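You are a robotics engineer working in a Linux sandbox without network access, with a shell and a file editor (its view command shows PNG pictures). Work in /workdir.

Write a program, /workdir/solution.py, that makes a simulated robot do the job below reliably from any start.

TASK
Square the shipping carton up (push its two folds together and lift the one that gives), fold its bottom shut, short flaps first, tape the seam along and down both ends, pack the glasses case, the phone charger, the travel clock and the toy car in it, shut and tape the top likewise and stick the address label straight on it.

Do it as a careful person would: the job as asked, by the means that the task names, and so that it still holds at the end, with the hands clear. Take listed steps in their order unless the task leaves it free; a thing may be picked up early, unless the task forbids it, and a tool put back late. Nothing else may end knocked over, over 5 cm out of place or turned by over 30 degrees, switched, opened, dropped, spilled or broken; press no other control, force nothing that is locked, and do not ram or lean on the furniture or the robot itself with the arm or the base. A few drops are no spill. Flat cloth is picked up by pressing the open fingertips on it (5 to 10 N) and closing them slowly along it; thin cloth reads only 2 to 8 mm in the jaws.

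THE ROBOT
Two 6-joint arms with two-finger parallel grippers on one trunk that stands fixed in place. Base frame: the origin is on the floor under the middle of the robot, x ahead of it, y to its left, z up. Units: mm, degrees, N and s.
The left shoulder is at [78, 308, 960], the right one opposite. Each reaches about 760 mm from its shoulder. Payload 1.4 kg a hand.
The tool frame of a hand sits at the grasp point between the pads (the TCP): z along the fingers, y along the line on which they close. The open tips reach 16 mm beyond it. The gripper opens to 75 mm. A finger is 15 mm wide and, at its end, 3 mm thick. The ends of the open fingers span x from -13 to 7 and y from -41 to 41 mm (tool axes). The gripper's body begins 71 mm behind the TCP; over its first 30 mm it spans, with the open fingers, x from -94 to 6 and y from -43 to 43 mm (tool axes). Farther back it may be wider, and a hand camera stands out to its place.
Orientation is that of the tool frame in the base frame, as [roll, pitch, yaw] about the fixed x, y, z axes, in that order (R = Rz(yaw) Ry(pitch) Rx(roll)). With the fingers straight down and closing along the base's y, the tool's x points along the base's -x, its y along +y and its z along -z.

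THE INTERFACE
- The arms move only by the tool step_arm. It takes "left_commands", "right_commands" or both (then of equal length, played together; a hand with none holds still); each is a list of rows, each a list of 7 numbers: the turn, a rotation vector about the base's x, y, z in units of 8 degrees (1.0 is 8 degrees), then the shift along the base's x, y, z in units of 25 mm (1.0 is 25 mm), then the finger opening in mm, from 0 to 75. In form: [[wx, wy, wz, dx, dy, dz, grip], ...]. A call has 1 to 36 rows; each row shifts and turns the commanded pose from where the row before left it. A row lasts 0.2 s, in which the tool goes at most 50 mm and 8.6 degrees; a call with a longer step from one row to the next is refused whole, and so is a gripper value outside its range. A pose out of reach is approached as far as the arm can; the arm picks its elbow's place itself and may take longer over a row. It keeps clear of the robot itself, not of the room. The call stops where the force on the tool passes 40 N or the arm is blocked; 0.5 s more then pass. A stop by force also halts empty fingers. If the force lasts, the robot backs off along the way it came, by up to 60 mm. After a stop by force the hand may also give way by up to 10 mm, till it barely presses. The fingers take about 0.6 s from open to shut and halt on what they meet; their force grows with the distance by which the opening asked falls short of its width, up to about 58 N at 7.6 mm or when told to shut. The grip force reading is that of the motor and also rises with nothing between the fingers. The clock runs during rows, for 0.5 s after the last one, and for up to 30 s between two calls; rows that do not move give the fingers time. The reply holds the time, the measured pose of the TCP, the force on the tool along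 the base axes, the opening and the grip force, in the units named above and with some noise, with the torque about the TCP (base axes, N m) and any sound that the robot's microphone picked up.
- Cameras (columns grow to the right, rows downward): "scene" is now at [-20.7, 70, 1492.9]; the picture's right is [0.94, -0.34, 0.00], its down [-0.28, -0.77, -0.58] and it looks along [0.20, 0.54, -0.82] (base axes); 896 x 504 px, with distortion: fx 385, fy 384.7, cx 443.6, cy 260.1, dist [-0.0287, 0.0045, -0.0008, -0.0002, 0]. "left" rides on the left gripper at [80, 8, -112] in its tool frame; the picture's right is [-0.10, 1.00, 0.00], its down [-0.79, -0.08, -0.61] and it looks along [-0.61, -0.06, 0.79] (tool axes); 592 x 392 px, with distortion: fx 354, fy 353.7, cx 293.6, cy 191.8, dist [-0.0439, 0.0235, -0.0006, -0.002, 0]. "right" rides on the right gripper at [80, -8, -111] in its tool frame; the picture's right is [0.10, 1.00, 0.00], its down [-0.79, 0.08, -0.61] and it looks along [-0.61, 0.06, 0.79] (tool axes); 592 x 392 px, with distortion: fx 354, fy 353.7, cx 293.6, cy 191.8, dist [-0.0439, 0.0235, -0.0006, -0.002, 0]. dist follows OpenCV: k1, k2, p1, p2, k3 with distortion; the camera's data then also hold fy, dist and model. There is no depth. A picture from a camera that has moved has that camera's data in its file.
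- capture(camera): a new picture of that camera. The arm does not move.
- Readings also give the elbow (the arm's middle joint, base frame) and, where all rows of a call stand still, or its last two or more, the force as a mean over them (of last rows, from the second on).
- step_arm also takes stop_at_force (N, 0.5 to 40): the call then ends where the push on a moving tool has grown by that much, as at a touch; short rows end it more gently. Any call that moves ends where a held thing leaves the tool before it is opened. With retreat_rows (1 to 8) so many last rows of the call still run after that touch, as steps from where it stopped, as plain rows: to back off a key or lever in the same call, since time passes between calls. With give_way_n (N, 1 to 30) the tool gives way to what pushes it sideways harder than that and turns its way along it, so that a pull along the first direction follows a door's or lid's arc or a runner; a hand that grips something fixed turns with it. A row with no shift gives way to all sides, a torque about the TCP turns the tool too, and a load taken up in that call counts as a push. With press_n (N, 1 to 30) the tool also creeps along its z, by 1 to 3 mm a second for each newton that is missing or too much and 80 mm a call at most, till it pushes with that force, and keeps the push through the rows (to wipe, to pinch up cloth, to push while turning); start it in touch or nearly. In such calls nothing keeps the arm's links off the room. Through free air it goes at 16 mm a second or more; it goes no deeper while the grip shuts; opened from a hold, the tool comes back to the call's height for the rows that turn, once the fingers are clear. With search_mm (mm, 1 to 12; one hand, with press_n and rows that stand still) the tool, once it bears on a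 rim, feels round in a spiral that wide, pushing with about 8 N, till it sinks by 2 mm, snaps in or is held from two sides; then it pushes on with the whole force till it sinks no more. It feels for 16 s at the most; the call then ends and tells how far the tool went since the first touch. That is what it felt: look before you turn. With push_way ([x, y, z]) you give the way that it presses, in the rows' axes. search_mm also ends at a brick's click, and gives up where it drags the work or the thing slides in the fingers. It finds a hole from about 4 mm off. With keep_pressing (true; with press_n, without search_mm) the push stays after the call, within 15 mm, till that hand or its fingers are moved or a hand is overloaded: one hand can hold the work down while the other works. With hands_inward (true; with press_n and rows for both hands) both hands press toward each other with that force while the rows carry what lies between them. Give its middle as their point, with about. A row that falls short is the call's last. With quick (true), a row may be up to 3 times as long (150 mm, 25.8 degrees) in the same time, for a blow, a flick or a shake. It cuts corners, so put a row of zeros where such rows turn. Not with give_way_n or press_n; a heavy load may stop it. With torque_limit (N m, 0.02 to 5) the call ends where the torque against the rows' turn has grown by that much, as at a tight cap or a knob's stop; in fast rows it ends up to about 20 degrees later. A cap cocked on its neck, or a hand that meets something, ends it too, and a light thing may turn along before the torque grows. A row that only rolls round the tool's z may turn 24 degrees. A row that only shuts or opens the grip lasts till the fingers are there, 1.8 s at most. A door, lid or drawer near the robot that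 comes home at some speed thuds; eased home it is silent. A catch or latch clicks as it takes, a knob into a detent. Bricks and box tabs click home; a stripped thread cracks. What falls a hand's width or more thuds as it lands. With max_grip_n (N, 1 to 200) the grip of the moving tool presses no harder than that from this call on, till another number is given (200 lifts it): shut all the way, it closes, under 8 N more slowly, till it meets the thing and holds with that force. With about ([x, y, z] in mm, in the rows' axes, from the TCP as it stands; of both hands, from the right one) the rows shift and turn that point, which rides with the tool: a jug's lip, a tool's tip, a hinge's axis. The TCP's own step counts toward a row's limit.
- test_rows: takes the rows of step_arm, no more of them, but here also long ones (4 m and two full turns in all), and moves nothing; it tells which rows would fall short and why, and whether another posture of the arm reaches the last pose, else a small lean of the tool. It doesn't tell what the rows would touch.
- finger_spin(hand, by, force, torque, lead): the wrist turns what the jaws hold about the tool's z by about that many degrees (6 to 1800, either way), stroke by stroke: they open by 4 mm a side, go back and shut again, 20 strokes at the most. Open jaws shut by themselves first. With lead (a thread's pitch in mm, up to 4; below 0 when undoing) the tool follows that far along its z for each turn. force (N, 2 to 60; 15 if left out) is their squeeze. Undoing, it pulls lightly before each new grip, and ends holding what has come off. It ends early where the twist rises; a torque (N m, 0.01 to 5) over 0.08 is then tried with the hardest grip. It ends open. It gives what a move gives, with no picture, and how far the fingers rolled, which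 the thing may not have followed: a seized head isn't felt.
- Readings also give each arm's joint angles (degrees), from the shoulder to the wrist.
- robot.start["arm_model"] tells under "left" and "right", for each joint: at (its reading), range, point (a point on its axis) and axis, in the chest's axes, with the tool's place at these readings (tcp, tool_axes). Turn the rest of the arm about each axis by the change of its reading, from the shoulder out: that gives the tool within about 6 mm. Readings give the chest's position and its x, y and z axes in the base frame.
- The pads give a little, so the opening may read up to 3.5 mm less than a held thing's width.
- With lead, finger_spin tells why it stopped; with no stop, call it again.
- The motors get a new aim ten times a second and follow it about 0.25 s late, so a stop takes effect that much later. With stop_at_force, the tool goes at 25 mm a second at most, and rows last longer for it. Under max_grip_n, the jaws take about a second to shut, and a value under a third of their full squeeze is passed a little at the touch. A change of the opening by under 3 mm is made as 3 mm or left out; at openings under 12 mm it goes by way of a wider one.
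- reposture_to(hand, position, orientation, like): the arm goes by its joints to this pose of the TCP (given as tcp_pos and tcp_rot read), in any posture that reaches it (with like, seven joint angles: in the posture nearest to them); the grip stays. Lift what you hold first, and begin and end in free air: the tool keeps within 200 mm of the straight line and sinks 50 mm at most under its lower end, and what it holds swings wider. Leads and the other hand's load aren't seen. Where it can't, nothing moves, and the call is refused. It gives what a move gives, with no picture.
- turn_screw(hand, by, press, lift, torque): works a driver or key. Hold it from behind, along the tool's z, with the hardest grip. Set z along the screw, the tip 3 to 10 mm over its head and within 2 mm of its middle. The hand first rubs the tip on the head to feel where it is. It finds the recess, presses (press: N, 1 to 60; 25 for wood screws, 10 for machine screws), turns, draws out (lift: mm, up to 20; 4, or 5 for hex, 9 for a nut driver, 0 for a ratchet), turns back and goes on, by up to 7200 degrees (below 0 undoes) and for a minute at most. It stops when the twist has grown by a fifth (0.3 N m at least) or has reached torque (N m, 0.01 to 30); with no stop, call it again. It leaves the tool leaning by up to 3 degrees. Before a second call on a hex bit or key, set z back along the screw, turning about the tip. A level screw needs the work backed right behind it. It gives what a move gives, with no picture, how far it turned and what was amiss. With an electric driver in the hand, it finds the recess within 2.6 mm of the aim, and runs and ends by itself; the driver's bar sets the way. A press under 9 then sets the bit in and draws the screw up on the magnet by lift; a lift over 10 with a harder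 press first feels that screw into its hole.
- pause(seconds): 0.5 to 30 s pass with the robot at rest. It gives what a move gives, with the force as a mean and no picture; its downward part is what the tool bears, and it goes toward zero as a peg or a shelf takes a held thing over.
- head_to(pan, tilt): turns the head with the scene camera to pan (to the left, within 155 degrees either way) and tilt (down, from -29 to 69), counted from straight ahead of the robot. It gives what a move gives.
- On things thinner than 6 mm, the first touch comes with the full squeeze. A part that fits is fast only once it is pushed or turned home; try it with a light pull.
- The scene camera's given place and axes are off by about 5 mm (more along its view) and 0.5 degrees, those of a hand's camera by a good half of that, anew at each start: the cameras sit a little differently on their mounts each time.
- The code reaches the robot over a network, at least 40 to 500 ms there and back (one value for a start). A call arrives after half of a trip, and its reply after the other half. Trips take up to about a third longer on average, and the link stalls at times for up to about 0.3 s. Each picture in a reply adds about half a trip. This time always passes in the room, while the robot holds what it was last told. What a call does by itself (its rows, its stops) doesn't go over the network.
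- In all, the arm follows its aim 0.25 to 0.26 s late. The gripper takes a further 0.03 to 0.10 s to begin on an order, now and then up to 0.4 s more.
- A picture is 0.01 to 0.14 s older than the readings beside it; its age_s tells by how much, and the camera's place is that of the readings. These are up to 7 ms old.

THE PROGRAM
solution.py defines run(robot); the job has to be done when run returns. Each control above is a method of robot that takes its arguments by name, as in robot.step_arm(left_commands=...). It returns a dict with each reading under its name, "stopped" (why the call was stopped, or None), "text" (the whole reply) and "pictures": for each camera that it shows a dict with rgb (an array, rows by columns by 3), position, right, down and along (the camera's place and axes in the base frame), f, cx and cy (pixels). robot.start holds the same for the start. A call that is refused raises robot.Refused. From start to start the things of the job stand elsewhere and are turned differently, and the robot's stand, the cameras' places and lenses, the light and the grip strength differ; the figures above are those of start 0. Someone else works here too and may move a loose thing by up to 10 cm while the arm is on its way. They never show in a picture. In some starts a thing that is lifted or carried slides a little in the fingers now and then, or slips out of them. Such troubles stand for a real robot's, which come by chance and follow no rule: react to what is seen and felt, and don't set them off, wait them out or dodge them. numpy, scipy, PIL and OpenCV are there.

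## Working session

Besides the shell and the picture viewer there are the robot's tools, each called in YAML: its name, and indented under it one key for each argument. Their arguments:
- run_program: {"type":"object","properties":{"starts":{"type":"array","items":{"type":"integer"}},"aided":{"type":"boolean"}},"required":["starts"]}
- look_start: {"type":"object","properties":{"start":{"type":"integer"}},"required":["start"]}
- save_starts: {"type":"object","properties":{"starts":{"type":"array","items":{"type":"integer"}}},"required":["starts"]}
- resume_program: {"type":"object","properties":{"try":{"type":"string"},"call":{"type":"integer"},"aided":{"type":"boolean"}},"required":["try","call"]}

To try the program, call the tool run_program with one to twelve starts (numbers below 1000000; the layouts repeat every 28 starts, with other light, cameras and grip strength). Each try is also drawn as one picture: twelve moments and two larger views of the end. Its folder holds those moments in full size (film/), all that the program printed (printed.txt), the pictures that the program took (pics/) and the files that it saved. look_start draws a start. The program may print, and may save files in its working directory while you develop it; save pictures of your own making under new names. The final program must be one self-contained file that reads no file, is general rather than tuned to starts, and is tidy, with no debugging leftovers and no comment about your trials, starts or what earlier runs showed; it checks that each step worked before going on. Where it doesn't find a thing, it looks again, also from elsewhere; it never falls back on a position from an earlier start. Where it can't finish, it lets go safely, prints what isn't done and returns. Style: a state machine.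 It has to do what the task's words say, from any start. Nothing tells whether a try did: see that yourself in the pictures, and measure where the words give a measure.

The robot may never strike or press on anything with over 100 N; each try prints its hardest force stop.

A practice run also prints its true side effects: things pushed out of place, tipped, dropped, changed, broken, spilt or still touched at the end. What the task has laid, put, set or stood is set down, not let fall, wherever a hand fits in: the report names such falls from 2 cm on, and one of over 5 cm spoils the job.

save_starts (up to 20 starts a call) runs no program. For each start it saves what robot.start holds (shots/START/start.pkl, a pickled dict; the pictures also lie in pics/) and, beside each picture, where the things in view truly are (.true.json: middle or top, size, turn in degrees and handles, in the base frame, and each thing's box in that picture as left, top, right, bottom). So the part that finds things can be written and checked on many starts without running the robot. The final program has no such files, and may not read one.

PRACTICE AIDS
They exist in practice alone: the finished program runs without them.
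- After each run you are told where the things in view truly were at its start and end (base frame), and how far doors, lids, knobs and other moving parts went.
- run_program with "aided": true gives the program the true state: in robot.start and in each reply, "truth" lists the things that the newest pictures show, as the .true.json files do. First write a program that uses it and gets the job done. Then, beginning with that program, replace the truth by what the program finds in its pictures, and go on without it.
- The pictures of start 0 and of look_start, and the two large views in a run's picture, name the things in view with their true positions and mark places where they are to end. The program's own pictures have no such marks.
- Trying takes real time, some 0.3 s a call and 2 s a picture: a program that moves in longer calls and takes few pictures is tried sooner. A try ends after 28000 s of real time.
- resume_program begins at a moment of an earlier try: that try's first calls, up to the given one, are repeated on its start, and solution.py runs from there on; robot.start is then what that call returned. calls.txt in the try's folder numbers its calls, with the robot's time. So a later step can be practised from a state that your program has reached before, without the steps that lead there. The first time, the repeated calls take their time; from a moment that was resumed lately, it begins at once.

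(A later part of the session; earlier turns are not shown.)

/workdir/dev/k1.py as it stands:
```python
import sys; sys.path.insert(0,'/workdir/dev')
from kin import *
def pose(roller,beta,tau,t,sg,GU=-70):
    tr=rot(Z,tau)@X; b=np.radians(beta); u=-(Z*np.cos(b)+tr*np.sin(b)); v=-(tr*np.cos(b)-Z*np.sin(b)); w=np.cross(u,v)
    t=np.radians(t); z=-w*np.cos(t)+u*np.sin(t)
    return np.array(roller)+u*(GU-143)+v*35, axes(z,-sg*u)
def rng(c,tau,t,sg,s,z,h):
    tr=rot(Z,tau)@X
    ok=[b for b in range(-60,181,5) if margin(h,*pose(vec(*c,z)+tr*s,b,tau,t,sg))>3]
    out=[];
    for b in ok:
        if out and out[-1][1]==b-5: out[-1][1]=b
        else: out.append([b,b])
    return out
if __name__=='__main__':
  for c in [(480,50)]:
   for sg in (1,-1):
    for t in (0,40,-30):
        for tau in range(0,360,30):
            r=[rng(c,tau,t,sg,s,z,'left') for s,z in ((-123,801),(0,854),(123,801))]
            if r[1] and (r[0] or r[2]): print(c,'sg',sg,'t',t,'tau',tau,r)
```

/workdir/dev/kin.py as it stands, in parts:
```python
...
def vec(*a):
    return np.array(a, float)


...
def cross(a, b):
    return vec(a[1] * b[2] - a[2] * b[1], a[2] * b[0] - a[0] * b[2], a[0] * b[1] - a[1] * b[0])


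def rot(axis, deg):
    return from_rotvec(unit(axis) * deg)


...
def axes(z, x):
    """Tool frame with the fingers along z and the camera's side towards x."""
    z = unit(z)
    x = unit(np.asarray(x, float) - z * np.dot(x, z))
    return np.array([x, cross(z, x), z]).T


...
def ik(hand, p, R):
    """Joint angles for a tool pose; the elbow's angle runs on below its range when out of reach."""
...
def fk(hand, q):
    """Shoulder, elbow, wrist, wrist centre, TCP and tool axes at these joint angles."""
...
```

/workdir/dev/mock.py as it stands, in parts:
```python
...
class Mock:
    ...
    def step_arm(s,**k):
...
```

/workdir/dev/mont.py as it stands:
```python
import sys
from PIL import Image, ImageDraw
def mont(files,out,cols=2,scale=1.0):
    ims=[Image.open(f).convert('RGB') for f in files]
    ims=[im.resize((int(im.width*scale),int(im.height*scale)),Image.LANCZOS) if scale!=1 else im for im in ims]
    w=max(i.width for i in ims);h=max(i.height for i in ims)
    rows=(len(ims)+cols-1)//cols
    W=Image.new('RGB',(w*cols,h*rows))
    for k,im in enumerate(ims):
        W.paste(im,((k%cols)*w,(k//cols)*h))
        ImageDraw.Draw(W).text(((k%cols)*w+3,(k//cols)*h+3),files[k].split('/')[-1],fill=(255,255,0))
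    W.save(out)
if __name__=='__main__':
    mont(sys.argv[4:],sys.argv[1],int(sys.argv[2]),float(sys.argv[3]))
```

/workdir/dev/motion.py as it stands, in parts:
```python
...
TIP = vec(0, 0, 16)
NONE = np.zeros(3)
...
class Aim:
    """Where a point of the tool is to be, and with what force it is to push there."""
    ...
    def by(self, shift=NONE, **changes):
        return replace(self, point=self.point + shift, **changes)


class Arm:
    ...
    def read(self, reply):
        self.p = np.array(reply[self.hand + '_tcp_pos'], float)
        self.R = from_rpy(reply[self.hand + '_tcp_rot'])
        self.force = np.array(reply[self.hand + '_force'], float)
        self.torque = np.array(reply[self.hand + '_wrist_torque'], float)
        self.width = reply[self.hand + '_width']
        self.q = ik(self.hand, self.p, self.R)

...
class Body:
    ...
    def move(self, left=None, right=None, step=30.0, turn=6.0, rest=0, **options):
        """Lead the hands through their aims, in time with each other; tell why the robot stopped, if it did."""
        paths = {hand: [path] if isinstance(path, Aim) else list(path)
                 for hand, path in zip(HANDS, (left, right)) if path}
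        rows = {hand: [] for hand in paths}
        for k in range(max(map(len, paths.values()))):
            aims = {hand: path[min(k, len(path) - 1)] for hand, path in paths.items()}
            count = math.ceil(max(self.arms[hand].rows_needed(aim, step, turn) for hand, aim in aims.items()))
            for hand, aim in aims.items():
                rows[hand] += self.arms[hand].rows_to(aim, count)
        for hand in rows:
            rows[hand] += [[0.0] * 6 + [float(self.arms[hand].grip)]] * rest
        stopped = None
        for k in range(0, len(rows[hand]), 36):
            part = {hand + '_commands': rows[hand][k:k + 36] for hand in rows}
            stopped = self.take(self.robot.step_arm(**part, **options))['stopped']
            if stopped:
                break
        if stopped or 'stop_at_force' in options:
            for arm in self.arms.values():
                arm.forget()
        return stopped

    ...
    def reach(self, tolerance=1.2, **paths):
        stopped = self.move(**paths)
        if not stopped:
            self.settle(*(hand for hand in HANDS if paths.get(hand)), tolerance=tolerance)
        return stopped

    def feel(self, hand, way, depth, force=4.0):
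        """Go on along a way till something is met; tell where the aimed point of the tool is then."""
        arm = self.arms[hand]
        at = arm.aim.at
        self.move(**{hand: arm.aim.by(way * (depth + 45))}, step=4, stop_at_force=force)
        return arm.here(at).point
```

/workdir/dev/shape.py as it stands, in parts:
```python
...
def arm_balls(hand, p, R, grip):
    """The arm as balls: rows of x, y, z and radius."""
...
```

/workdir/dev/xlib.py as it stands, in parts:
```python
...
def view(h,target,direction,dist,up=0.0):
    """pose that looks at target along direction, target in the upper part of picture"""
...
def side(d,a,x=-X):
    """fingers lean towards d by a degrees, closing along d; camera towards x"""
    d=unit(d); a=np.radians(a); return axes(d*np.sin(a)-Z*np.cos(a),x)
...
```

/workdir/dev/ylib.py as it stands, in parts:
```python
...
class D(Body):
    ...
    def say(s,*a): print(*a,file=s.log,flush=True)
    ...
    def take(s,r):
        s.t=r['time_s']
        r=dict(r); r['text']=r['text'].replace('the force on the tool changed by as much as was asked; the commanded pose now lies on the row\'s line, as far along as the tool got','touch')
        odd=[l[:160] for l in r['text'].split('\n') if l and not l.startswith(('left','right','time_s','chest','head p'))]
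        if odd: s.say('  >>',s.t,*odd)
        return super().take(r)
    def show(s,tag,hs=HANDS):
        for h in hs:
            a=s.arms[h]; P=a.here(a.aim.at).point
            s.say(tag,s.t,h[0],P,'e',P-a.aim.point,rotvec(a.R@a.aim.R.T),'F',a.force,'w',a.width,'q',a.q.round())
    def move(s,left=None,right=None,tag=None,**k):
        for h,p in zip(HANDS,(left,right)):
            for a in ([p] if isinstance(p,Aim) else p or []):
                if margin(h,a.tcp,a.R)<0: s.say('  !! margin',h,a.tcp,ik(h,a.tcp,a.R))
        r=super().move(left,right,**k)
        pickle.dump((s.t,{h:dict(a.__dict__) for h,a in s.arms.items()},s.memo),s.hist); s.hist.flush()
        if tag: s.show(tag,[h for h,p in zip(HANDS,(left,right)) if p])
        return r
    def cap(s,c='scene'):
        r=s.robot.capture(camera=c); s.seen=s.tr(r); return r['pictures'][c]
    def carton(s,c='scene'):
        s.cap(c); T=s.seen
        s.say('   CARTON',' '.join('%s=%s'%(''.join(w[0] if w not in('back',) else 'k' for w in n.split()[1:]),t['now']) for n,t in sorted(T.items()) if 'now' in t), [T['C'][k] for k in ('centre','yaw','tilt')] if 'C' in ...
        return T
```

resume_program:
  try: "023_start27"
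  call: 117
  aided: true

```text
start 27: the program ran to its end; ended at 222 s after 26 calls; force stops 0; side effects: none; picture: runs/025_start27/film.png
truly, at the start (base frame, mm): shipping carton middle [448.0, 25.0, 742.0], turned -88.0 degrees; glasses case middle [306.0, -433.0, 762.0], turned 170.0 degrees; shipping carton inside top [404.0, 24.0, 818.0], turned -88.0 degrees; phone charger middle [401.0, -361.0, 758.0], turned 164.0 degrees; travel clock middle [328.0, -342.0, 772.0], turned 173.0 degrees; toy car middle [252.0, -325.0, 763.0], turned 171.0 degrees; address label middle [514.0, -417.0, 815.0], turned -96.0 degrees; lost property tray middle [316.0, -388.0, 747.0], turned 168.0 degrees; shipping carton left bottom flap middle [362.0, 58.0, 748.0], turned to 0.0 degrees (shut 90.0, open 0.0); shipping carton front bottom flap middle [359.0, 22.0, 742.0], turned to 0.0 degrees (shut 90.0, open 0.0); shipping carton back bottom flap middle [364.0, -127.0, 751.0], turned to 0.0 degrees (shut 90.0, open 0.0); shipping carton right bottom flap middle [369.0, -162.0, 744.0], turned to -0.0 degrees (shut 90.0, open 0.0); shipping carton left wall middle [447.0, 60.0, 748.0], turned to 2.0 degrees (shut 90.0, open 0.0); shipping carton right wall middle [453.0, -160.0, 744.0], turned to 2.0 degrees (shut 90.0, open 0.0); label feeder middle [540.0, -420.0, 777.0], turned -96.0 degrees; shipping carton back wall middle [452.0, -125.0, 751.0], turned to 178.0 degrees (shut 90.0, open 0.0)
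truly, at the end (base frame, mm): shipping carton middle [656.0, 55.0, 742.0], turned -117.0 degrees; phone charger middle [401.0, -361.0, 758.0], turned 164.0 degrees; travel clock middle [328.0, -342.0, 772.0], turned 173.0 degrees; toy car middle [252.0, -325.0, 763.0], turned 171.0 degrees; shipping carton right bottom flap middle [513.0, -42.0, 807.0], turned to -0.0 degrees (shut 90.0, open 0.0); shipping carton back bottom flap middle [542.0, 25.0, 873.0], turned to 1.4 degrees (shut 90.0, open 0.0); shipping carton right wall middle [589.0, -80.0, 807.0], turned to 58.7 degrees (shut 90.0, open 0.0); shipping carton back wall middle [621.0, -15.0, 874.0], turned to 121.3 degrees (shut 90.0, open 0.0); shipping carton right top flap middle [665.0, -118.0, 807.0], turned to 0.2 degrees (shut 90.0, open 0.0); shipping carton back top flap middle [701.0, -54.0, 874.0], turned to 0.0 degrees (shut 90.0, open 0.0); shipping carton front bottom flap middle [577.0, 95.0, 742.0], turned to 0.0 degrees (shut 90.0, open 0.0); shipping carton left bottom flap middle [613.0, 158.0, 809.0], turned to 0.2 degrees (shut 90.0, open 0.0); shipping carton left wall middle [689.0, 120.0, 809.0], turned to 58.7 degrees (shut 90.0, open 0.0); lost property tray middle [316.0, -388.0, 747.0], turned 168.0 degrees; shipping carton front top flap middle [736.0, 15.0, 742.0], turned to 0.2 degrees (shut 90.0, open 0.0); label feeder middle [540.0, -420.0, 777.0], turned -96.0 degrees
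truly, parts that move: shipping carton left bottom flap turns from 90 (shut) to 0 (open) degrees: 0 at the start, 0 to 0.2 on the way, 0.2 at the end; shipping carton front bottom flap turns from 90 (shut) to 0 (open) degrees: 0 at the start, -0.1 to 0.2 on the way, 0 at the end; shipping carton back bottom flap turns from 90 (shut) to 0 (open) degrees: 0 at the start, 0 to 1.7 on the way, 1.4 at the end; shipping carton right bottom flap turns from 90 (shut) to 0 (open) degrees: -0 at the start, -0 to -0 on the way, -0 at the end; shipping carton left wall turns from 90 (shut) to 0 (open) degrees: 2 at the start, 2 to 135 on the way, 58.7 at the end; shipping carton right wall turns from 90 (shut) to 0 (open) degrees: 2 at the start, 2 to 89.7 on the way, 58.7 at the end; shipping carton back wall turns from 90 (shut) to 0 (open) degrees: 178 at the start, 45 to 178 on the way, 121.3 at the end; shipping carton back top flap turns from 90 (shut) to 0 (open) degrees: 0 at the start, 0 to 0 on the way, 0 at the end
```

```bash
cd /workdir && cat runs/025_start27/log.txt; ls runs/025_start27/pics/*.png; python3 dev/mont.py /tmp/a.png 2 1 runs/025_start27/pics/*left.png
```

```text
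out 199.3 l [387.   77.2 873.8] e [ 67.  -22.8 -76.2] [-10.3 -17.3 -14.6] F [ 2.6 -1.9  0.8] w 74.9 q [ 31.  20. 103.  38.  88.  17.]
out 199.3 r [ 442.8 -126.6  881.8] e [-2.   3.3  2.8] [ 1.5 -0.3  0.1] F [ 2.4  0.2 -0.5] w 74.9 q [16. 38. 74. 59. 65. 20.]
   CARTON kbf=0.6 ktf=0.0 kw=90.3 fbf=0.0 lbf=0.2 ltf=0.0 lw=89.7 rbf=-0.0 rtf=-0.0 rw=89.7 [[550.0, 57.0, 742.0], -85.0, 0]
view 202.1 l [500.1  84.8 877. ] e [-117.1  -76.6   52.4] [-24.4  -6.6  73.4] F [-3.9  1.9 -0.3] w 74.9 q [ 31.  69.  22.  85. 100. -23.]
  !! margin left [634.  209.7 887.1] [   3.2   73.   -11.3   91.4   60.2 -139. ]
  !! margin left [634.  209.7 827.1] [   3.2   79.2    3.1   85.2   60.2 -139. ]
view 203.6 l [503.3  90.9 881.2] e [-130.7 -118.8   54.1] [21.4 14.7 84.7] F [-1.9  0.5 -1.1] w 74.9 q [ 30.  68.  22.  86.  96. -28.]
[{'name': 'red tape gun', 'centre': [559.0, 265.0, 769.0], 'size': [307.0, 125.0, 58.0], 'yaw': -13.0, 'tilt': 0, 'foot_top_z': [740.0, 798.0], 'handles': [[464.0, 269.0, 769.0]]}]
  !! margin left [634.  209.7 887.1] [   3.2   73.   -11.3   91.4   60.2 -139. ]
grip 216.5 l [242.1 248.8 768.2] e [-237.4  -32.3   -0.8] [-8.3 -5.1 13.8] F [ 0.6 -0.8  0.6] w 0.0 q [ 11.   9. 151.  13.  84.  -4.]
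lift 217.4 l [242.1 249.2 768.4] e [-237.4  -31.9  -60.6] [-8.3 -5.1 13.9] F [ 1.6 -0.6 -0.6] w 0.0 q [ 11.   9. 151.  13.  84.  -4.]
[{'name': 'red tape gun', 'centre': [559.0, 265.0, 769.0], 'size': [307.0, 125.0, 58.0], 'yaw': -13.0, 'tilt': 0, 'foot_top_z': [740.0, 798.0], 'handles': [[464.0, 269.0, 769.0]]}]
runs/025_start27/pics/149_scene.png
runs/025_start27/pics/151_left.png
runs/025_start27/pics/153_left.png
runs/025_start27/pics/160_left.png
runs/025_start27/pics/173_left.png
runs/025_start27/pics/175_scene.png
```

View /tmp/a.png

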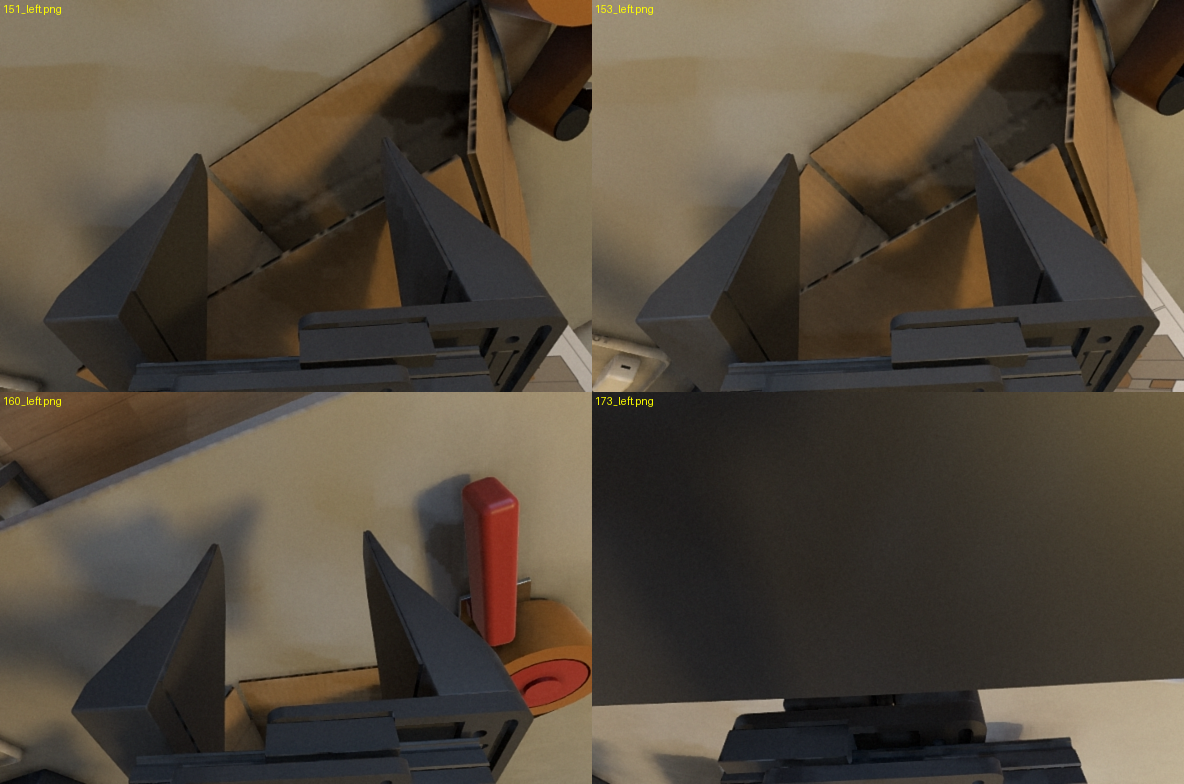

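```bash
cd /workdir && python3 - <<'E'
import re
s=open('dev/ylib.py').read()
s=s.replace("""if l and not l.startswith(('left','right','time_s','chest','head p'))]""","""if l and not l.startswith(('time_s','chest','head p')+tuple(h+'_'+k for h in HANDS for k in ('tcp','force:','wrist','width','gripper_f','joint','elbow')))]""").replace("l[:160]","l[:400]")
open('dev/ylib.py','w').write(s)
E
cat > solution.py <<'E'
import sys; sys.path.insert(0,'/workdir/dev')
from ylib import *
def run(robot):
    b=D(robot,'023_start27')
    b.say(list(robot.start)); b.say(robot.start['text']); b.say(b.left.command, b.left.aim)
    b.say(robot.test_rows(left_commands=[[0]*7]))
    L=b.left.aim.by(Z*8,push=NONE)
    for A in [L,L.by(-X*25+Z*20),Aim(vec(320,30,860),side(X,20,Y),TIP),Aim(vec(320,100,950),axes(-Z,-X),TIP,grip=75)]:
        b.move(left=A,tag='out')
    b.say(robot.test_rows(left_commands=[[0]*7,[0,0,0,30,0,0,0]]))
E
```

```text
(no output)
```

resume_program:
  try: "023_start27"
  call: 117
  aided: true

```text
start 27: the program ran to its end; ended at 199 s after 6 calls; force stops 0; side effects: none; picture: runs/026_start27/film.png
truly, at the start (base frame, mm): shipping carton middle [448.0, 25.0, 742.0], turned -88.0 degrees; glasses case middle [306.0, -433.0, 762.0], turned 170.0 degrees; shipping carton inside top [404.0, 24.0, 818.0], turned -88.0 degrees; phone charger middle [401.0, -361.0, 758.0], turned 164.0 degrees; travel clock middle [328.0, -342.0, 772.0], turned 173.0 degrees; toy car middle [252.0, -325.0, 763.0], turned 171.0 degrees; address label middle [514.0, -417.0, 815.0], turned -96.0 degrees; lost property tray middle [316.0, -388.0, 747.0], turned 168.0 degrees; shipping carton left bottom flap middle [362.0, 58.0, 748.0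], turned to 0.0 degrees (shut 90.0, open 0.0); shipping carton front bottom flap middle [359.0, 22.0, 742.0], turned to 0.0 degrees (shut 90.0, open 0.0); shipping carton back bottom flap middle [364.0, -127.0, 751.0], turned to 0.0 degrees (shut 90.0, open 0.0); shipping carton right bottom flap middle [369.0, -162.0, 744.0], turned to -0.0 degrees (shut 90.0, open 0.0); shipping carton left wall middle [447.0, 60.0, 748.0], turned to 2.0 degrees (shut 90.0, open 0.0); shipping carton right wall middle [453.0, -160.0, 744.0], turned to 2.0 degrees (shut 90.0, open 0.0); label feeder middle [540.0, -420.0, 777.0], turned -96.0 degrees; shipping carton back wall middle [452.0, -125.0, 751.0], turned to 178.0 degrees (shut 90.0, open 0.0)
truly, at the end (base frame, mm): shipping carton middle [505.0, 33.0, 742.0], turned -89.0 degrees; shipping carton inside top [461.0, 32.0, 818.0], turned -89.0 degrees; phone charger middle [401.0, -361.0, 758.0], turned 164.0 degrees; travel clock middle [328.0, -342.0, 772.0], turned 173.0 degrees; toy car middle [252.0, -325.0, 763.0], turned 171.0 degrees; shipping carton back bottom flap middle [416.0, 30.0, 895.0], turned to 0.2 degrees (shut 90.0, open 0.0); shipping carton right bottom flap middle [422.0, -81.0, 818.0], turned to -0.0 degrees (shut 90.0, open 0.0); shipping carton back wall middle [505.0, 31.0, 895.0], turned to 90.8 degrees (shut 90.0, open 0.0); shipping carton right wall middle [507.0, -80.0, 819.0], turned to 89.2 degrees (shut 90.0, open 0.0); shipping carton front bottom flap middle [416.0, 31.0, 742.0], turned to 0.0 degrees (shut 90.0, open 0.0); shipping carton left bottom flap middle [419.0, 142.0, 819.0], turned to 0.2 degrees (shut 90.0, open 0.0); shipping carton back top flap middle [594.0, 32.0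, 895.0], turned to 0.0 degrees (shut 90.0, open 0.0); shipping carton right top flap middle [592.0, -79.0, 818.0], turned to -0.0 degrees (shut 90.0, open 0.0); shipping carton left wall middle [504.0, 144.0, 819.0], turned to 89.2 degrees (shut 90.0, open 0.0); shipping carton front top flap middle [594.0, 34.0, 742.0], turned to 0.6 degrees (shut 90.0, open 0.0); shipping carton left top flap middle [588.0, 145.0, 819.0], turned to 0.0 degrees (shut 90.0, open 0.0)
truly, parts that move: shipping carton left bottom flap turns from 90 (shut) to 0 (open) degrees: 0 at the start, 0 to 0.2 on the way, 0.2 at the end; shipping carton front bottom flap turns from 90 (shut) to 0 (open) degrees: 0 at the start, 0 to 0 on the way, 0 at the end; shipping carton back bottom flap turns from 90 (shut) to 0 (open) degrees: 0 at the start, 0 to 0.2 on the way, 0.2 at the end; shipping carton right bottom flap turns from 90 (shut) to 0 (open) degrees: -0 at the start, -0 to -0 on the way, -0 at the end; shipping carton left wall turns from 90 (shut) to 0 (open) degrees: 2 at the start, 2 to 89.5 on the way, 89.2 at the end; shipping carton right wall turns from 90 (shut) to 0 (open) degrees: 2 at the start, 2 to 89.5 on the way, 89.2 at the end; shipping carton back wall turns from 90 (shut) to 0 (open) degrees: 178 at the start, 90.5 to 178 on the way, 90.8 at the end; shipping carton back top flap turns from 90 (shut) to 0 (open) degrees: 0 at the start, 0 to 0 on the way, 0 at the end
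```

```bash
cd /workdir && cat runs/026_start27/log.txt
```

```text
['stopped', 'text', 'time_s', 'left_tcp_pos', 'left_tcp_rot', 'left_force', 'left_wrist_torque', 'left_width', 'left_gripper_force', 'left_joint angles', 'left_elbow', 'right_tcp_pos', 'right_tcp_rot', 'right_force', 'right_wrist_torque', 'right_width', 'right_gripper_force', 'right_joint angles', 'right_elbow', "right joints allow a turn about the tool's z of", 'chest position', 'chest axes', 'head pan, tilt', 'truth', 'pictures', 'arm_model']
time_s: 192.8
left_tcp_pos: [334.8, 7.2, 757.3]
left_tcp_rot: [132.5, -1.8, 90.2]
left_force: [-3.7, 1.2, 13.1]
left_wrist_torque: [-0.04, -0.09, -0.05]
left_width: 0.0
left_gripper_force: 45.3
left_joint angles: [65.9, 44.9, 0.0, 115.5, -2.8, 133.1, -33.6]
left_elbow: [144.1, 112.1, 1147.0]
right_tcp_pos: [443.7, -53.6, 918.2]
right_tcp_rot: [152.4, 0.5, 178.4]
right_force: [-3.8, -1.1, -0.4]
right_wrist_torque: [-0.04, 0.0, 0.01]
right_width: 74.9
right_gripper_force: 0.1
right_joint angles: [21.6, 40.1, 0.0, 69.1, 58.8, 65.0, 25.8]
right_elbow: [237.3, -230.0, 1162.1]
right joints allow a turn about the tool's z of: [90.0, -150.0]
chest position: [-0.1, 0.0, 959.9]
chest axes: [[1.0, 0.0, 0.0002], [0.0, 1.0, 0.0], [-0.0002, 0.0, 1.0]]
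head pan, tilt: [-14.6, 60.8]
(array([299.6,  28.5, 755.2]), array([[ 0. ,  0.5,  0.9],
       [ 1. , -0. , -0. ],
       [ 0. ,  0.9, -0.5]])) Aim(point=array([340.6,   6.2, 756. ]), R=array([[-0. ,  0.7,  0.7],
       [ 1. ,  0. ,  0. ],
       [ 0. ,  0.7, -0.7]]), at=array([ 0.,  0., 16.]), push=array([  2. ,   0.1, -13. ]), grip=None)
{'stopped': None, 'text': 'every row is in reach', 'every row is in reach': '', 'truth': [{'name': 'shipping carton', 'centre': [477.0, 32.0, 742.0], 'size': [220.0, 101.0, 4.0], 'yaw': -91.0, 'tilt': 0, 'foot_top_z': [740.0, 744.0]}, {'name': 'shipping carton inside', 'top': [432.0, 32.0, 819.0], 'size': [208.0, 138.0], 'yaw': -91.0}, {'name': 'phone charger', 'centre': [401.0, -361.0, 758.0], 'size': [30.0, 59.0, 28.0], 'yaw': 164.0, 'tilt': 0, 'foot_top_z': [744.0, 772.0]}, {'name': 'travel clock', 'centre': [328.0, -342.0, 772.0], 'size': [56.0, 28.0, 56.0], 'yaw': 173.0, 'tilt': 0, 'foot_top_z': [744.0, 800.0]}, {'name': 'toy car', 'centre': [252.0, -325.0, 763.0], 'size': [40.0, 76.0, 38.0], 'yaw': 171.0, 'tilt': 0, 'foot_top_z': [744.0, 782.0]}, {'name': 'address label', 'centre': [514.0, -417.0, 815.0], 'size': [76.0, 114.0, 0.0], 'yaw': -96.0, 'tilt': 0, 'foot_top_z': [814.0, 816.0]}, {'name': 'shipping carton front bottom flap', 'centre': [388.0, 33.0, 742.0], 'handles': [[359.0, 69.0, 742.0]], 'moves': 'turns', 'axis': [0.01, 1.0, 0.0], 'pivot': [426.0, 32.0, 742.0], 'now': -0.0, 'shut_open': [90.0, 0.0]}, {'name': 'shipping carton back wall', 'centre': [477.0, 31.0, 895.0], 'moves': 'turns', 'axis': [-1.0, 0.01, 0.0], 'pivot': [476.0, -79.0, 893.0], 'now': 90.5, 'shut_open': [90.0, 0.0]}, {'name': 'shipping carton right wall', 'centre': [476.0, -81.0, 819.0], 'moves': 'turns', 'axis': [-1.0, 0.01, 0.0], 'pivot': [476.0, -78.0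, 744.0], 'now': 89.5, 'shut_open': [90.0, 0.0]}, {'name': 'shipping carton back bottom flap', 'centre': [388.0, 32.0, 895.0], 'handles': [[358.0, -3.0, 895.0]], 'moves': 'turns', 'axis': [-0.01, -1.0, 0.0], 'pivot': [426.0, 31.0, 895.0], 'now': 0.0, 'shut_open': [90.0, 0.0]}, {'name': 'shipping carton right bottom flap', 'centre': [391.0, -80.0, 818.0], 'handles': [[361.0, -79.0, 794.0]], 'moves': 'turns', 'axis': [0.0, 0.01, -1.0], 'pivot': [429.0, -80.0, 818.0], 'now': -0.0, 'shut_open': [90.0, 0.0]}, {'name': 'shipping carton back top flap', 'centre': [566.0, 30.0, 895.0], 'handles': [[596.0, 29.0, 895.0]], 'moves': 'turns', 'axis': [0.01, 1.0, 0.0], 'pivot': [528.0, 30.0, 895.0], 'now': 0.0, 'shut_open': [90.0, 0.0]}, {'name': 'shipping carton left bottom flap', 'centre': [393.0, 144.0, 819.0], 'handles': [[364.0, 144.0, 843.0]], 'moves': 'turns', 'axis': [0.0, -0.01, 1.0], 'pivot': [432.0, 144.0, 819.0], 'now': 0.2, 'shut_open': [90.0, 0.0]}, {'name': 'shipping carton right top flap', 'centre': [561.0, -81.0, 818.0], 'handles': [[590.0, -82.0, 818.0]], 'moves': 'turns', 'axis': [0.0, -0.01, 1.0], 'pivot': [523.0, -81.0, 818.0], 'now': -0.0, 'shut_open': [90.0, 0.0]}, {'name': 'shipping carton left wall', 'centre': [478.0, 143.0, 819.0], 'moves': 'turns', 'axis': [-1.0, 0.01, 0.0], 'pivot': [478.0, 141.0, 894.0], 'now': 89.5, 'shut_open': [90.0, 0.0]}, {'name': 'shipping carton front top flap', 'centre': [566.0, 31.0, 742.0], 'handles': [[596.0, 30.0, 742.0]], 'moves': 'turns', 'axis': [-0.01, -1.0, 0.0], 'pivot': [528.0, 31.0, 742.0], 'now': 0.0, 'shut_open': [90.0, 0.0]}], 'pictures': {}}
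  >> 195.0 left joints allow a turn about the tool's z of: [30.0, -150.0]
out 195.0 l [342.6   7.1 758.8] e [ 2.   0.9 -5.2] [0.2 0.5 0. ] F [ 1.4 -1.8 -0.6] w 0.0 q [ 66.  42. 115.   0. 133. -30.]
  >> 196.1 left joints allow a turn about the tool's z of: [20.0, -40.0]
out 196.1 l [319.7   3.7 777.3] e [ 4.2 -2.5 -6.7] [-1.  -0.3 -1.1] F [ 0.4 -1.  -0.8] w 0.0 q [ 70.  38. 118.   3. 135. -27.]
  >> 197.9 left hand out of reach, approached as far as the arm can: row 5 (row 5: the arm would meet the other arm; short by 7.0 mm and 3.0 degrees) left joints allow a turn about the tool's z of: [80.0, 0.0]
out 197.9 l [350.4   2.1 822.4] e [ 30.4 -27.9 -37.6] [ 2.7 -5.7 -4.6] F [-1.2  2.  -0.3] w 0.0 q [ 59.  33. 100.  33. 112. -39.]
  >> 198.9 left hand out of reach, approached as far as the arm can: row 1 (row 1: the arm would meet the other arm; short by 5.0 mm and 5.0 degrees) left joints allow a turn about the tool's z of: [80.0, 0.0]
out 198.9 l [350.    2.5 822.5] e [  30.   -97.5 -127.5] [ 21.4 -18.6 -93.3] F [-2.1  1.2 -0.8] w 74.6 q [ 59.  33. 100.  34. 112. -39.]
{'stopped': None, 'text': 'left hand would fall short: row 2 (row 2: the arm would meet the other arm; short by 750.0 mm and 0.0 degrees; no clear posture reaches the last pose from here)', 'left hand would fall short': 'row 2 (row 2: the arm would meet the other arm; short by 750.0 mm and 0.0 degrees; no clear posture reaches the last pose from here)', 'truth': [{'name': 'shipping carton', 'centre': [505.0, 33.0, 742.0], 'size': [220.0, 101.0, 4.0], 'yaw': -89.0, 'tilt': 0, 'foot_top_z': [740.0, 743.0]}, {'name': 'shipping carton inside', 'top': [461.0, 32.0, 818.0], 'size': [208.0, 138.0], 'yaw': -89.0}, {'name': 'phone charger', 'centre': [401.0, -361.0, 758.0], 'size': [30.0, 59.0, 28.0], 'yaw': 164.0,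 'tilt': 0, 'foot_top_z': [744.0, 772.0]}, {'name': 'travel clock', 'centre': [328.0, -342.0, 772.0], 'size': [56.0, 28.0, 56.0], 'yaw': 173.0, 'tilt': 0, 'foot_top_z': [744.0, 800.0]}, {'name': 'toy car', 'centre': [252.0, -325.0, 763.0], 'size': [40.0, 76.0, 38.0], 'yaw': 171.0, 'tilt': 0, 'foot_top_z': [744.0, 782.0]}, {'name': 'address label', 'centre': [514.0, -417.0, 815.0], 'size': [76.0, 114.0, 0.0], 'yaw': -96.0, 'tilt': 0, 'foot_top_z': [814.0, 816.0]}, {'name': 'shipping carton back bottom flap', 'centre': [416.0, 30.0, 895.0], 'handles': [[387.0, -6.0, 895.0]], 'moves': 'turns', 'axis': [0.01, -1.0, 0.0], 'pivot': [455.0, 30.0, 895.0], 'now': 0.2, 'shut_open': [90.0, 0.0]}, {'name': 'shipping carton right bottom flap', 'centre': [422.0, -81.0, 818.0], 'handles': [[392.0, -81.0, 794.0]], 'moves': 'turns', 'axis': [0.0, 0.01, -1.0], 'pivot': [460.0, -81.0, 818.0], 'now': -0.0, 'shut_open': [90.0, 0.0]}, {'name': 'shipping carton back wall', 'centre': [505.0, 31.0, 895.0], 'moves': 'turns', 'axis': [-1.0, -0.01, 0.0], 'pivot': [507.0, -79.0, 893.0], 'now': 90.8, 'shut_open': [90.0, 0.0]}, {'name': 'shipping carton right wall', 'centre': [507.0, -80.0, 819.0], 'moves': 'turns', 'axis': [-1.0, -0.01, 0.0], 'pivot': [507.0, -77.0, 743.0], 'now': 89.2, 'shut_open': [90.0, 0.0]}, {'name': 'shipping carton front bottom flap', 'centre': [416.0, 31.0, 742.0], 'handles': [[386.0, 67.0, 742.0]], 'moves': 'turns', 'axis': [-0.01, 1.0, 0.0], 'pivot': [455.0, 32.0, 742.0], 'now': 0.0, 'shut_open': [90.0, 0.0]}, {'name': 'shipping carton left bottom flap', 'centre': [419.0, 142.0, 819.0], 'handles': [[389.0, 141.0, 843.0]], 'moves': 'turns', 'axis': [0.0, -0.01, 1.0], 'pivot': [457.0, 143.0, 819.0], 'now': 0.2, 'shut_open': [90.0, 0.0]}, {'name': 'shipping carton back top flap',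 'centre': [594.0, 32.0, 895.0], 'handles': [[624.0, 33.0, 895.0]], 'moves': 'turns', 'axis': [-0.01, 1.0, 0.0], 'pivot': [556.0, 32.0, 895.0], 'now': 0.0, 'shut_open': [90.0, 0.0]}, {'name': 'shipping carton right top flap', 'centre': [592.0, -79.0, 818.0], 'handles': [[621.0, -78.0, 818.0]], 'moves': 'turns', 'axis': [0.0, -0.01, 1.0], 'pivot': [554.0, -79.0, 818.0], 'now': -0.0, 'shut_open': [90.0, 0.0]}, {'name': 'shipping carton left wall', 'centre': [504.0, 144.0, 819.0], 'moves': 'turns', 'axis': [-1.0, -0.01, 0.0], 'pivot': [504.0, 141.0, 894.0], 'now': 89.2, 'shut_open': [90.0, 0.0]}, {'name': 'shipping carton front top flap', 'centre': [594.0, 34.0, 742.0], 'handles': [[624.0, 34.0, 742.0]], 'moves': 'turns', 'axis': [0.01, -1.0, 0.0], 'pivot': [556.0, 33.0, 742.0], 'now': 0.6, 'shut_open': [90.0, 0.0]}], 'pictures': {}}
```

```bash
cd /workdir && python3 - <<'E'
s=open('dev/motion.py').read()
s=s.replace("""            stopped = self.take(self.robot.step_arm(**part, **options))['stopped']
""","""            reply = self.take(self.robot.step_arm(**part, **options))
            stopped = reply['stopped'] or ('out of reach' if 'out of reach' in reply['text'] else None)
""")
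open('dev/motion.py','w').write(s)
s=open('dev/ylib.py').read()
s=s.replace("""('time_s','chest','head p')+""","""('time_s','chest','head p','left joints allow','right joints allow')+""")
open('dev/ylib.py','w').write(s)
import sys; sys.path.insert(0,'dev')
from shape import *
a=arm_balls('left',*fk('left',[59,33,100,33,112,-39])[4:],0); c=arm_balls('right',*fk('right',[21.6,40.1,69.1,58.8,65,25.8])[4:],75)
d=np.linalg.norm(a[:,None,:3]-c[None,:,:3],axis=2)-a[:,None,3]-c[None,:,3]; i,j=np.unravel_index(d.argmin(),d.shape); print(d.min(),i,j,len(a),a[i],c[j])
E
cat > solution.py <<'E'
import sys; sys.path.insert(0,'/workdir/dev')
from ylib import *
def run(robot):
    b=D(robot,'023_start27')
    b.move(right=[b.right.aim.by(-Y*60,push=NONE),b.right.aim.by(-Y*200+Z*50,push=NONE)])
    L=b.left.aim.by(Z*8,push=NONE)
    b.move(left=[L,L.by(-X*40+Z*10),Aim(vec(285,10,800),side(X,20,Y),TIP),Aim(vec(270,30,900),side(X,0,Y),TIP),Aim(vec(280,150,950),axes(-Z,Y),TIP,grip=75),Aim(vec(380,250,950),axes(-Z,-X),TIP,grip=75)],tag='out')
    b.carton()
    G=vec(549,262,769); u=rot(Z,-29)@X; v=rot(Z,-29)@Y
    for d,dist in ((-Z+X*.3,190),(-Z*.7-v*.5+u*.5,190)):
        p,R=view('left',G+u*115-v*25,d,dist)[-2:]
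        b.move(left=[Aim(p+Z*30,R),Aim(p,R)],tag='view'); b.cap('left')
    b.say([t for t in b.T.values() if 'tape' in t['name']])
    R=axes(-Z,-u); A=Aim(G-u*70-v*17,R)
    b.move(left=b.left.aim.by(Z*30)); b.reach(left=[A.by(Z*150,grip=60),A.by(Z*50)]); b.cap('left')
    b.reach(left=A); b.move(left=A.by(grip=0),rest=3,tag='grip'); b.left.load=(5.4,R.T@(u*95+v*15))
    b.reach(left=A.by(Z*60),step=10,tag='lift'); b.cap('left'); b.cap()
    b.say([t for t in b.T.values() if 'tape' in t['name']])
E
python3 dev/mock.py 2>&1 | tail
```

```text
7.96084961225629 27 25 36 [ 299.38812785  -98.4087495  1002.23722859   36.        ] [ 361.54504726 -103.23115592 1016.52890619   20.        ]
  !! margin right [ 346.2 -515.9 1012. ] [-33.4  29.4  60.   90.5  89.4 -34. ]

mock ok
```

resume_program:
  try: "023_start27"
  call: 117
  aided: true

```text
start 27: the program ran to its end; ended at 230 s after 25 calls; force stops 0; side effects: lp gun is still touched; picture: runs/027_start27/film.png
truly, at the start (base frame, mm): shipping carton middle [448.0, 25.0, 742.0], turned -88.0 degrees; glasses case middle [306.0, -433.0, 762.0], turned 170.0 degrees; shipping carton inside top [404.0, 24.0, 818.0], turned -88.0 degrees; phone charger middle [401.0, -361.0, 758.0], turned 164.0 degrees; travel clock middle [328.0, -342.0, 772.0], turned 173.0 degrees; toy car middle [252.0, -325.0, 763.0], turned 171.0 degrees; address label middle [514.0, -417.0, 815.0], turned -96.0 degrees; lost property tray middle [316.0, -388.0, 747.0], turned 168.0 degrees; shipping carton left bottom flap middle [362.0, 58.0, 748.0], turned to 0.0 degrees (shut 90.0, open 0.0); shipping carton front bottom flap middle [359.0, 22.0, 742.0], turned to 0.0 degrees (shut 90.0, open 0.0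); shipping carton back bottom flap middle [364.0, -127.0, 751.0], turned to 0.0 degrees (shut 90.0, open 0.0); shipping carton right bottom flap middle [369.0, -162.0, 744.0], turned to -0.0 degrees (shut 90.0, open 0.0); shipping carton left wall middle [447.0, 60.0, 748.0], turned to 2.0 degrees (shut 90.0, open 0.0); shipping carton right wall middle [453.0, -160.0, 744.0], turned to 2.0 degrees (shut 90.0, open 0.0); label feeder middle [540.0, -420.0, 777.0], turned -96.0 degrees; shipping carton back wall middle [452.0, -125.0, 751.0], turned to 178.0 degrees (shut 90.0, open 0.0)
truly, at the end (base frame, mm): shipping carton middle [554.0, 42.0, 742.0], turned -126.0 degrees; glasses case middle [306.0, -433.0, 762.0], turned 170.0 degrees; phone charger middle [401.0, -361.0, 758.0], turned 164.0 degrees; travel clock middle [328.0, -342.0, 772.0], turned 173.0 degrees; toy car middle [252.0, -325.0, 763.0], turned 171.0 degrees; address label middle [514.0, -417.0, 815.0], turned -96.0 degrees; red tape gun middle [553.0, 263.0, 831.0], turned -27.0 degrees; shipping carton left bottom flap middle [528.0, 150.0, 808.0], turned to 1.0 degrees (shut 90.0, open 0.0); shipping carton front bottom flap middle [482.0, 95.0, 742.0], turned to 1.1 degrees (shut 90.0, open 0.0); shipping carton left wall middle [597.0, 100.0, 809.0], turned to 58.7 degrees (shut 90.0, open 0.0); shipping carton right top flap middle [533.0, -130.0, 807.0], turned to -0.0 degrees (shut 90.0, open 0.0); shipping carton right wall middle [464.0, -79.0, 807.0], turned to 58.7 degrees (shut 90.0, open 0.0); shipping carton back top flap middle [579.0, -73.0, 874.0], turned to 0.0 degrees (shut 90.0, open 0.0); shipping carton back bottom flap middle [436.0, 32.0, 873.0], turned to 1.5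 degrees (shut 90.0, open 0.0); label feeder middle [540.0, -420.0, 777.0], turned -96.0 degrees; shipping carton back wall middle [508.0, -21.0, 874.0], turned to 121.3 degrees (shut 90.0, open 0.0)
truly, parts that move: shipping carton left bottom flap turns from 90 (shut) to 0 (open) degrees: 0 at the start, 0 to 1 on the way, 1 at the end; shipping carton front bottom flap turns from 90 (shut) to 0 (open) degrees: 0 at the start, 0 to 1.1 on the way, 1.1 at the end; shipping carton back bottom flap turns from 90 (shut) to 0 (open) degrees: 0 at the start, 0 to 1.6 on the way, 1.5 at the end; shipping carton right bottom flap turns from 90 (shut) to 0 (open) degrees: -0 at the start, -0 to -0 on the way, -0 at the end; shipping carton left wall turns from 90 (shut) to 0 (open) degrees: 2 at the start, 2 to 89.6 on the way, 58.7 at the end; shipping carton right wall turns from 90 (shut) to 0 (open) degrees: 2 at the start, 2 to 89.6 on the way, 58.7 at the end; shipping carton back wall turns from 90 (shut) to 0 (open) degrees: 178 at the start, 90.4 to 178 on the way, 121.3 at the end; shipping carton back top flap turns from 90 (shut) to 0 (open) degrees: 0 at the start, 0 to 0 on the way, 0 at the end
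```

```bash
cd /workdir && cat runs/027_start27/log.txt; python3 dev/mont.py /tmp/a.png 2 1 runs/027_start27/pics/*left.png
```

```text
out 203.9 l [442.6 250.6 875.6] e [ 62.6   0.6 -74.4] [ -2.2 -10.2 -13.5] F [-0.6  0.2  0.1] w 74.6 q [ 7. 27. 91. 52. 88. -6.]
   CARTON kbf=1.6 kw=90.4 fbf=0.0 lbf=0.2 ltf=0.1 rbf=-0.0 rtf=-0.0 rw=89.6 [[524.0, 59.0, 742.0], -110.0, 0]
  >> 207.0 left hand out of reach, approached as far as the arm can: row 9 (row 9: joint 4 at its end (1 is at the shoulder); short by 9.0 mm and 3.0 degrees)
view 207.0 l [544.9 173.6 865.5] e [0. 0. 0.] [0. 0. 0.] F [-2.8  1.4  1. ] w 74.6 q [ 23.  73.  18.  85. 109. -31.]
view 209.9 l [624.9 204.4 835. ] e [-1.   4.1  5.7] [ 1.4 -0.5 -0. ] F [ 3.5 -0.4 -0.6] w 74.6 q [  9.  64.  40.  57.  74. -72.]
[{'name': 'red tape gun', 'centre': [551.0, 262.0, 769.0], 'size': [307.0, 125.0, 58.0], 'yaw': -27.0, 'tilt': 0, 'foot_top_z': [740.0, 798.0], 'handles': [[459.0, 289.0, 769.0]]}]
  >> 223.1 left_mean force: [0.04, -0.48, 0.62] right_mean force: [-2.47, 0.51, -0.91]
grip 223.1 l [476.3 282.4 766.9] e [-3.2  1.3 -2.1] [-0.   0.6 -0.2] F [-0.4  0.2 -0.7] w 21.8 q [  5.  53.  76.  51.  90. -24.]
lift 225.1 l [481.7 282.1 829.6] e [2.2 1.  0.6] [-0.1 -0.3 -0.1] F [-2.6 -0.2 -4.9] w 21.8 q [  5.  48.  71.  61.  90. -24.]
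[{'name': 'red tape gun', 'centre': [553.0, 263.0, 831.0], 'size': [307.0, 125.0, 58.0], 'yaw': -27.0, 'tilt': 1, 'foot_top_z': [801.0, 861.0], 'handles': [[462.0, 290.0, 832.0]]}]
```

View /tmp/a.png

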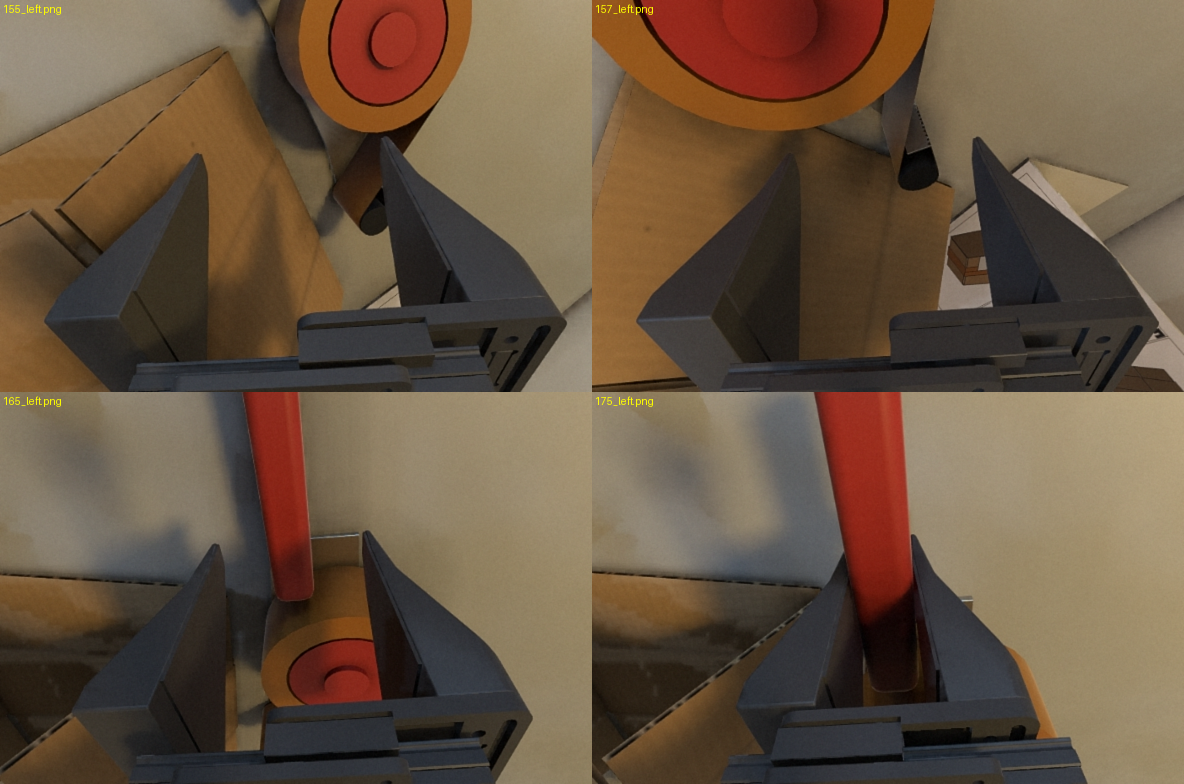

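```bash
cd /workdir
cat > dev/k4.py <<'E'
import sys; sys.path.insert(0,'/workdir/dev')
from k1 import *
res=[]
for t in (0,25,40,55):
  best=[]
  for x in range(350,651,50):
    for y in range(-100,301,50):
      for tau in range(0,360,15):
        r=[rng((x,y),tau,t,1,s,764,'left') for s in (-60,60)]
        for a in r[0]:
          for c in r[1]:
            lo,hi=max(a[0],c[0]),min(a[1],c[1],75)
            best.append((hi-lo,x,y,tau,lo,hi))
  best.sort(reverse=True); print(t,best[:10])
E
time python3 dev/k4.py
```

```text
0 [(20, 350, 300, 30, -60, -40), (15, 350, 300, 150, 60, 75), (15, 350, 250, 15, -60, -45), (10, 350, 300, 15, -60, -50), (10, 350, 200, 0, -60, -50), (5, 650, 300, 90, 70, 75), (5, 650, 300, 75, 70, 75), (5, 650, 250, 90, 70, 75), (5, 650, 250, 75, 70, 75), (5, 650, 250, 60, 70, 75)]
25 [(80, 350, 250, 150, -5, 75), (75, 400, 300, 165, 0, 75), (75, 400, 250, 150, -5, 70), (75, 350, 300, 165, 0, 75), (75, 350, 250, 15, -60, 15), (75, 350, 150, 135, 0, 75), (70, 450, 300, 165, 5, 75), (70, 450, 200, 150, 5, 75), (70, 400, 200, 150, 5, 75), (70, 400, 100, 135, 5, 75)]
40 [(80, 350, 300, 165, -5, 75), (75, 350, 200, 150, 0, 75), (70, 400, 250, 165, 5, 75), (70, 350, 300, 15, -60, 10), (70, 350, 250, 165, 5, 75), (70, 350, 100, 135, 5, 75), (65, 500, 250, 165, 10, 75), (65, 450, 250, 165, 10, 75), (65, 450, 150, 150, 10, 75), (65, 400, 300, 180, 10, 75)]
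55 [(75, 350, 250, 165, 0, 75), (70, 400, 300, 180, 5, 75), (70, 350, 300, 180, 5, 75), (70, 350, 200, 165, 5, 75), (70, 350, 150, 150, 5, 75), (65, 450, 300, 180, 10, 75), (65, 450, 200, 165, 10, 75), (65, 400, 250, 180, 10, 75), (65, 400, 200, 165, 10, 75), (65, 400, 100, 150, 10, 75)]
real	0m31.179s
user	0m31.292s
sys	0m0.040s
```

```bash
cd /workdir && cat > dev/gunlib.py <<'E'
from ylib import *
class Gun:
    """gun frame u,v,w; roller at (143,-52)"""
    def __init__(s,t,sg=1,GU=-70):
        a=np.radians(t); s.T=axes(vec(np.sin(a),0,-np.cos(a)),-sg*X)   # tool axes in gun frame
        s.g=vec(GU,-17,0); s.roller=s.T.T@(vec(143,-52,0)-s.g); s.cog=s.T.T@(vec(25,-2,0)-s.g)
    def lying(s,G,yaw): 
        F=rot(Z,yaw); return Aim(G+F@s.g,F@s.T)
    def at(s,P,beta,tr,n=Z,push=NONE):
        b=np.radians(beta); u=-(n*np.cos(b)+tr*np.sin(b)); v=-(tr*np.cos(b)-n*np.sin(b))
        return Aim(np.array(P,float),np.c_[u,v,np.cross(u,v)]@s.T,s.roller,np.array(push,float))
    def take(s,b,G,yaw,h='left'):
        A=s.lying(G,yaw); back=-A.R[:,2]
        b.reach(**{h:[A.by(back*60+Z*90,grip=60),A.by(back*50)]}); b.reach(**{h:A})
        b.move(**{h:A.by(grip=0)},rest=3,tag='grip'); b.arms[h].load=(5.4,s.cog)
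        b.move(**{h:A.by(Z*80)},step=10,tag='lift')
def tape(b,*cams):
    for c in cams:
        b.cap(c)
        for t in b.seen.values():
            if 'tape' in t['name']: b.say('    ',c,{k:v for k,v in t.items() if k not in('box','size','handles') or 'gun' not in t['name']})
E
cat > solution.py <<'E'
import sys; sys.path.insert(0,'/workdir/dev')
from gunlib import *
def run(robot):
    b=D(robot); g=Gun(25); tr=rot(Z,150)@X; P=vec(500,200,753)
    m,p,R=view('right',P+tr*40+Z*40,vec(.1,1,-.22),400); b.say(m,p)
    b.move(right=Aim(p,R),left=Aim(vec(380,250,950),axes(-Z,-X)))
    g.take(b,vec(549,262,769),-29)
    A=g.at(P+Z*60,45,tr)
    b.move(left=b.left.aim.by(Z*100-Y*60))
    qa,qb=b.left.q,ik('left',A.tcp,A.R)
    b.reach(left=[Aim(*fk('left',qa+(qb-qa)*s)[4:]) for s in np.linspace(.1,1,10)]+[A],step=20,turn=4,tag='upright'); tape(b,'scene','right')
    b.reach(left=g.at(P+Z*25,45,tr),tag='near')
    Q=b.feel('left',-Z,25); b.show('felt',['left']); tape(b,'right')
    b.move(left=g.at(Q,45,tr,push=-Z*8),tag='press'); tape(b,'right')
    for s in (25,50,100):
        b.move(left=g.at(Q+tr*s,45,tr,push=-Z*8),step=5,tag='roll'); tape(b,'right')
    b.move(left=g.at(Q+tr*100+Z*30,45,tr),step=5,tag='up'); tape(b,'scene','right')
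E
python3 dev/mock.py 2>&1 | tail; cat /tmp/mock/log.txt | head -3
```

```text
mock ok
14.474585898376745 [468.2 -39.4 861.7]
grip 0.0 l [481.5 280.5 766.2] e [ 1.9 -0.5 -2.8] [0.2 0.  0.3] F [-0.6  0.9  0.3] w 0.0 q [  1.  37. 109.  12.  79. -26.]
lift 0.0 l [513.  276.3 882.3] e [33.4 -4.7 33.3] [-1.  -8.7 -0.5] F [-0.6  0.9  0.3] w 0.0 q [  1.  24. 101.  24.  77. -26.]
```

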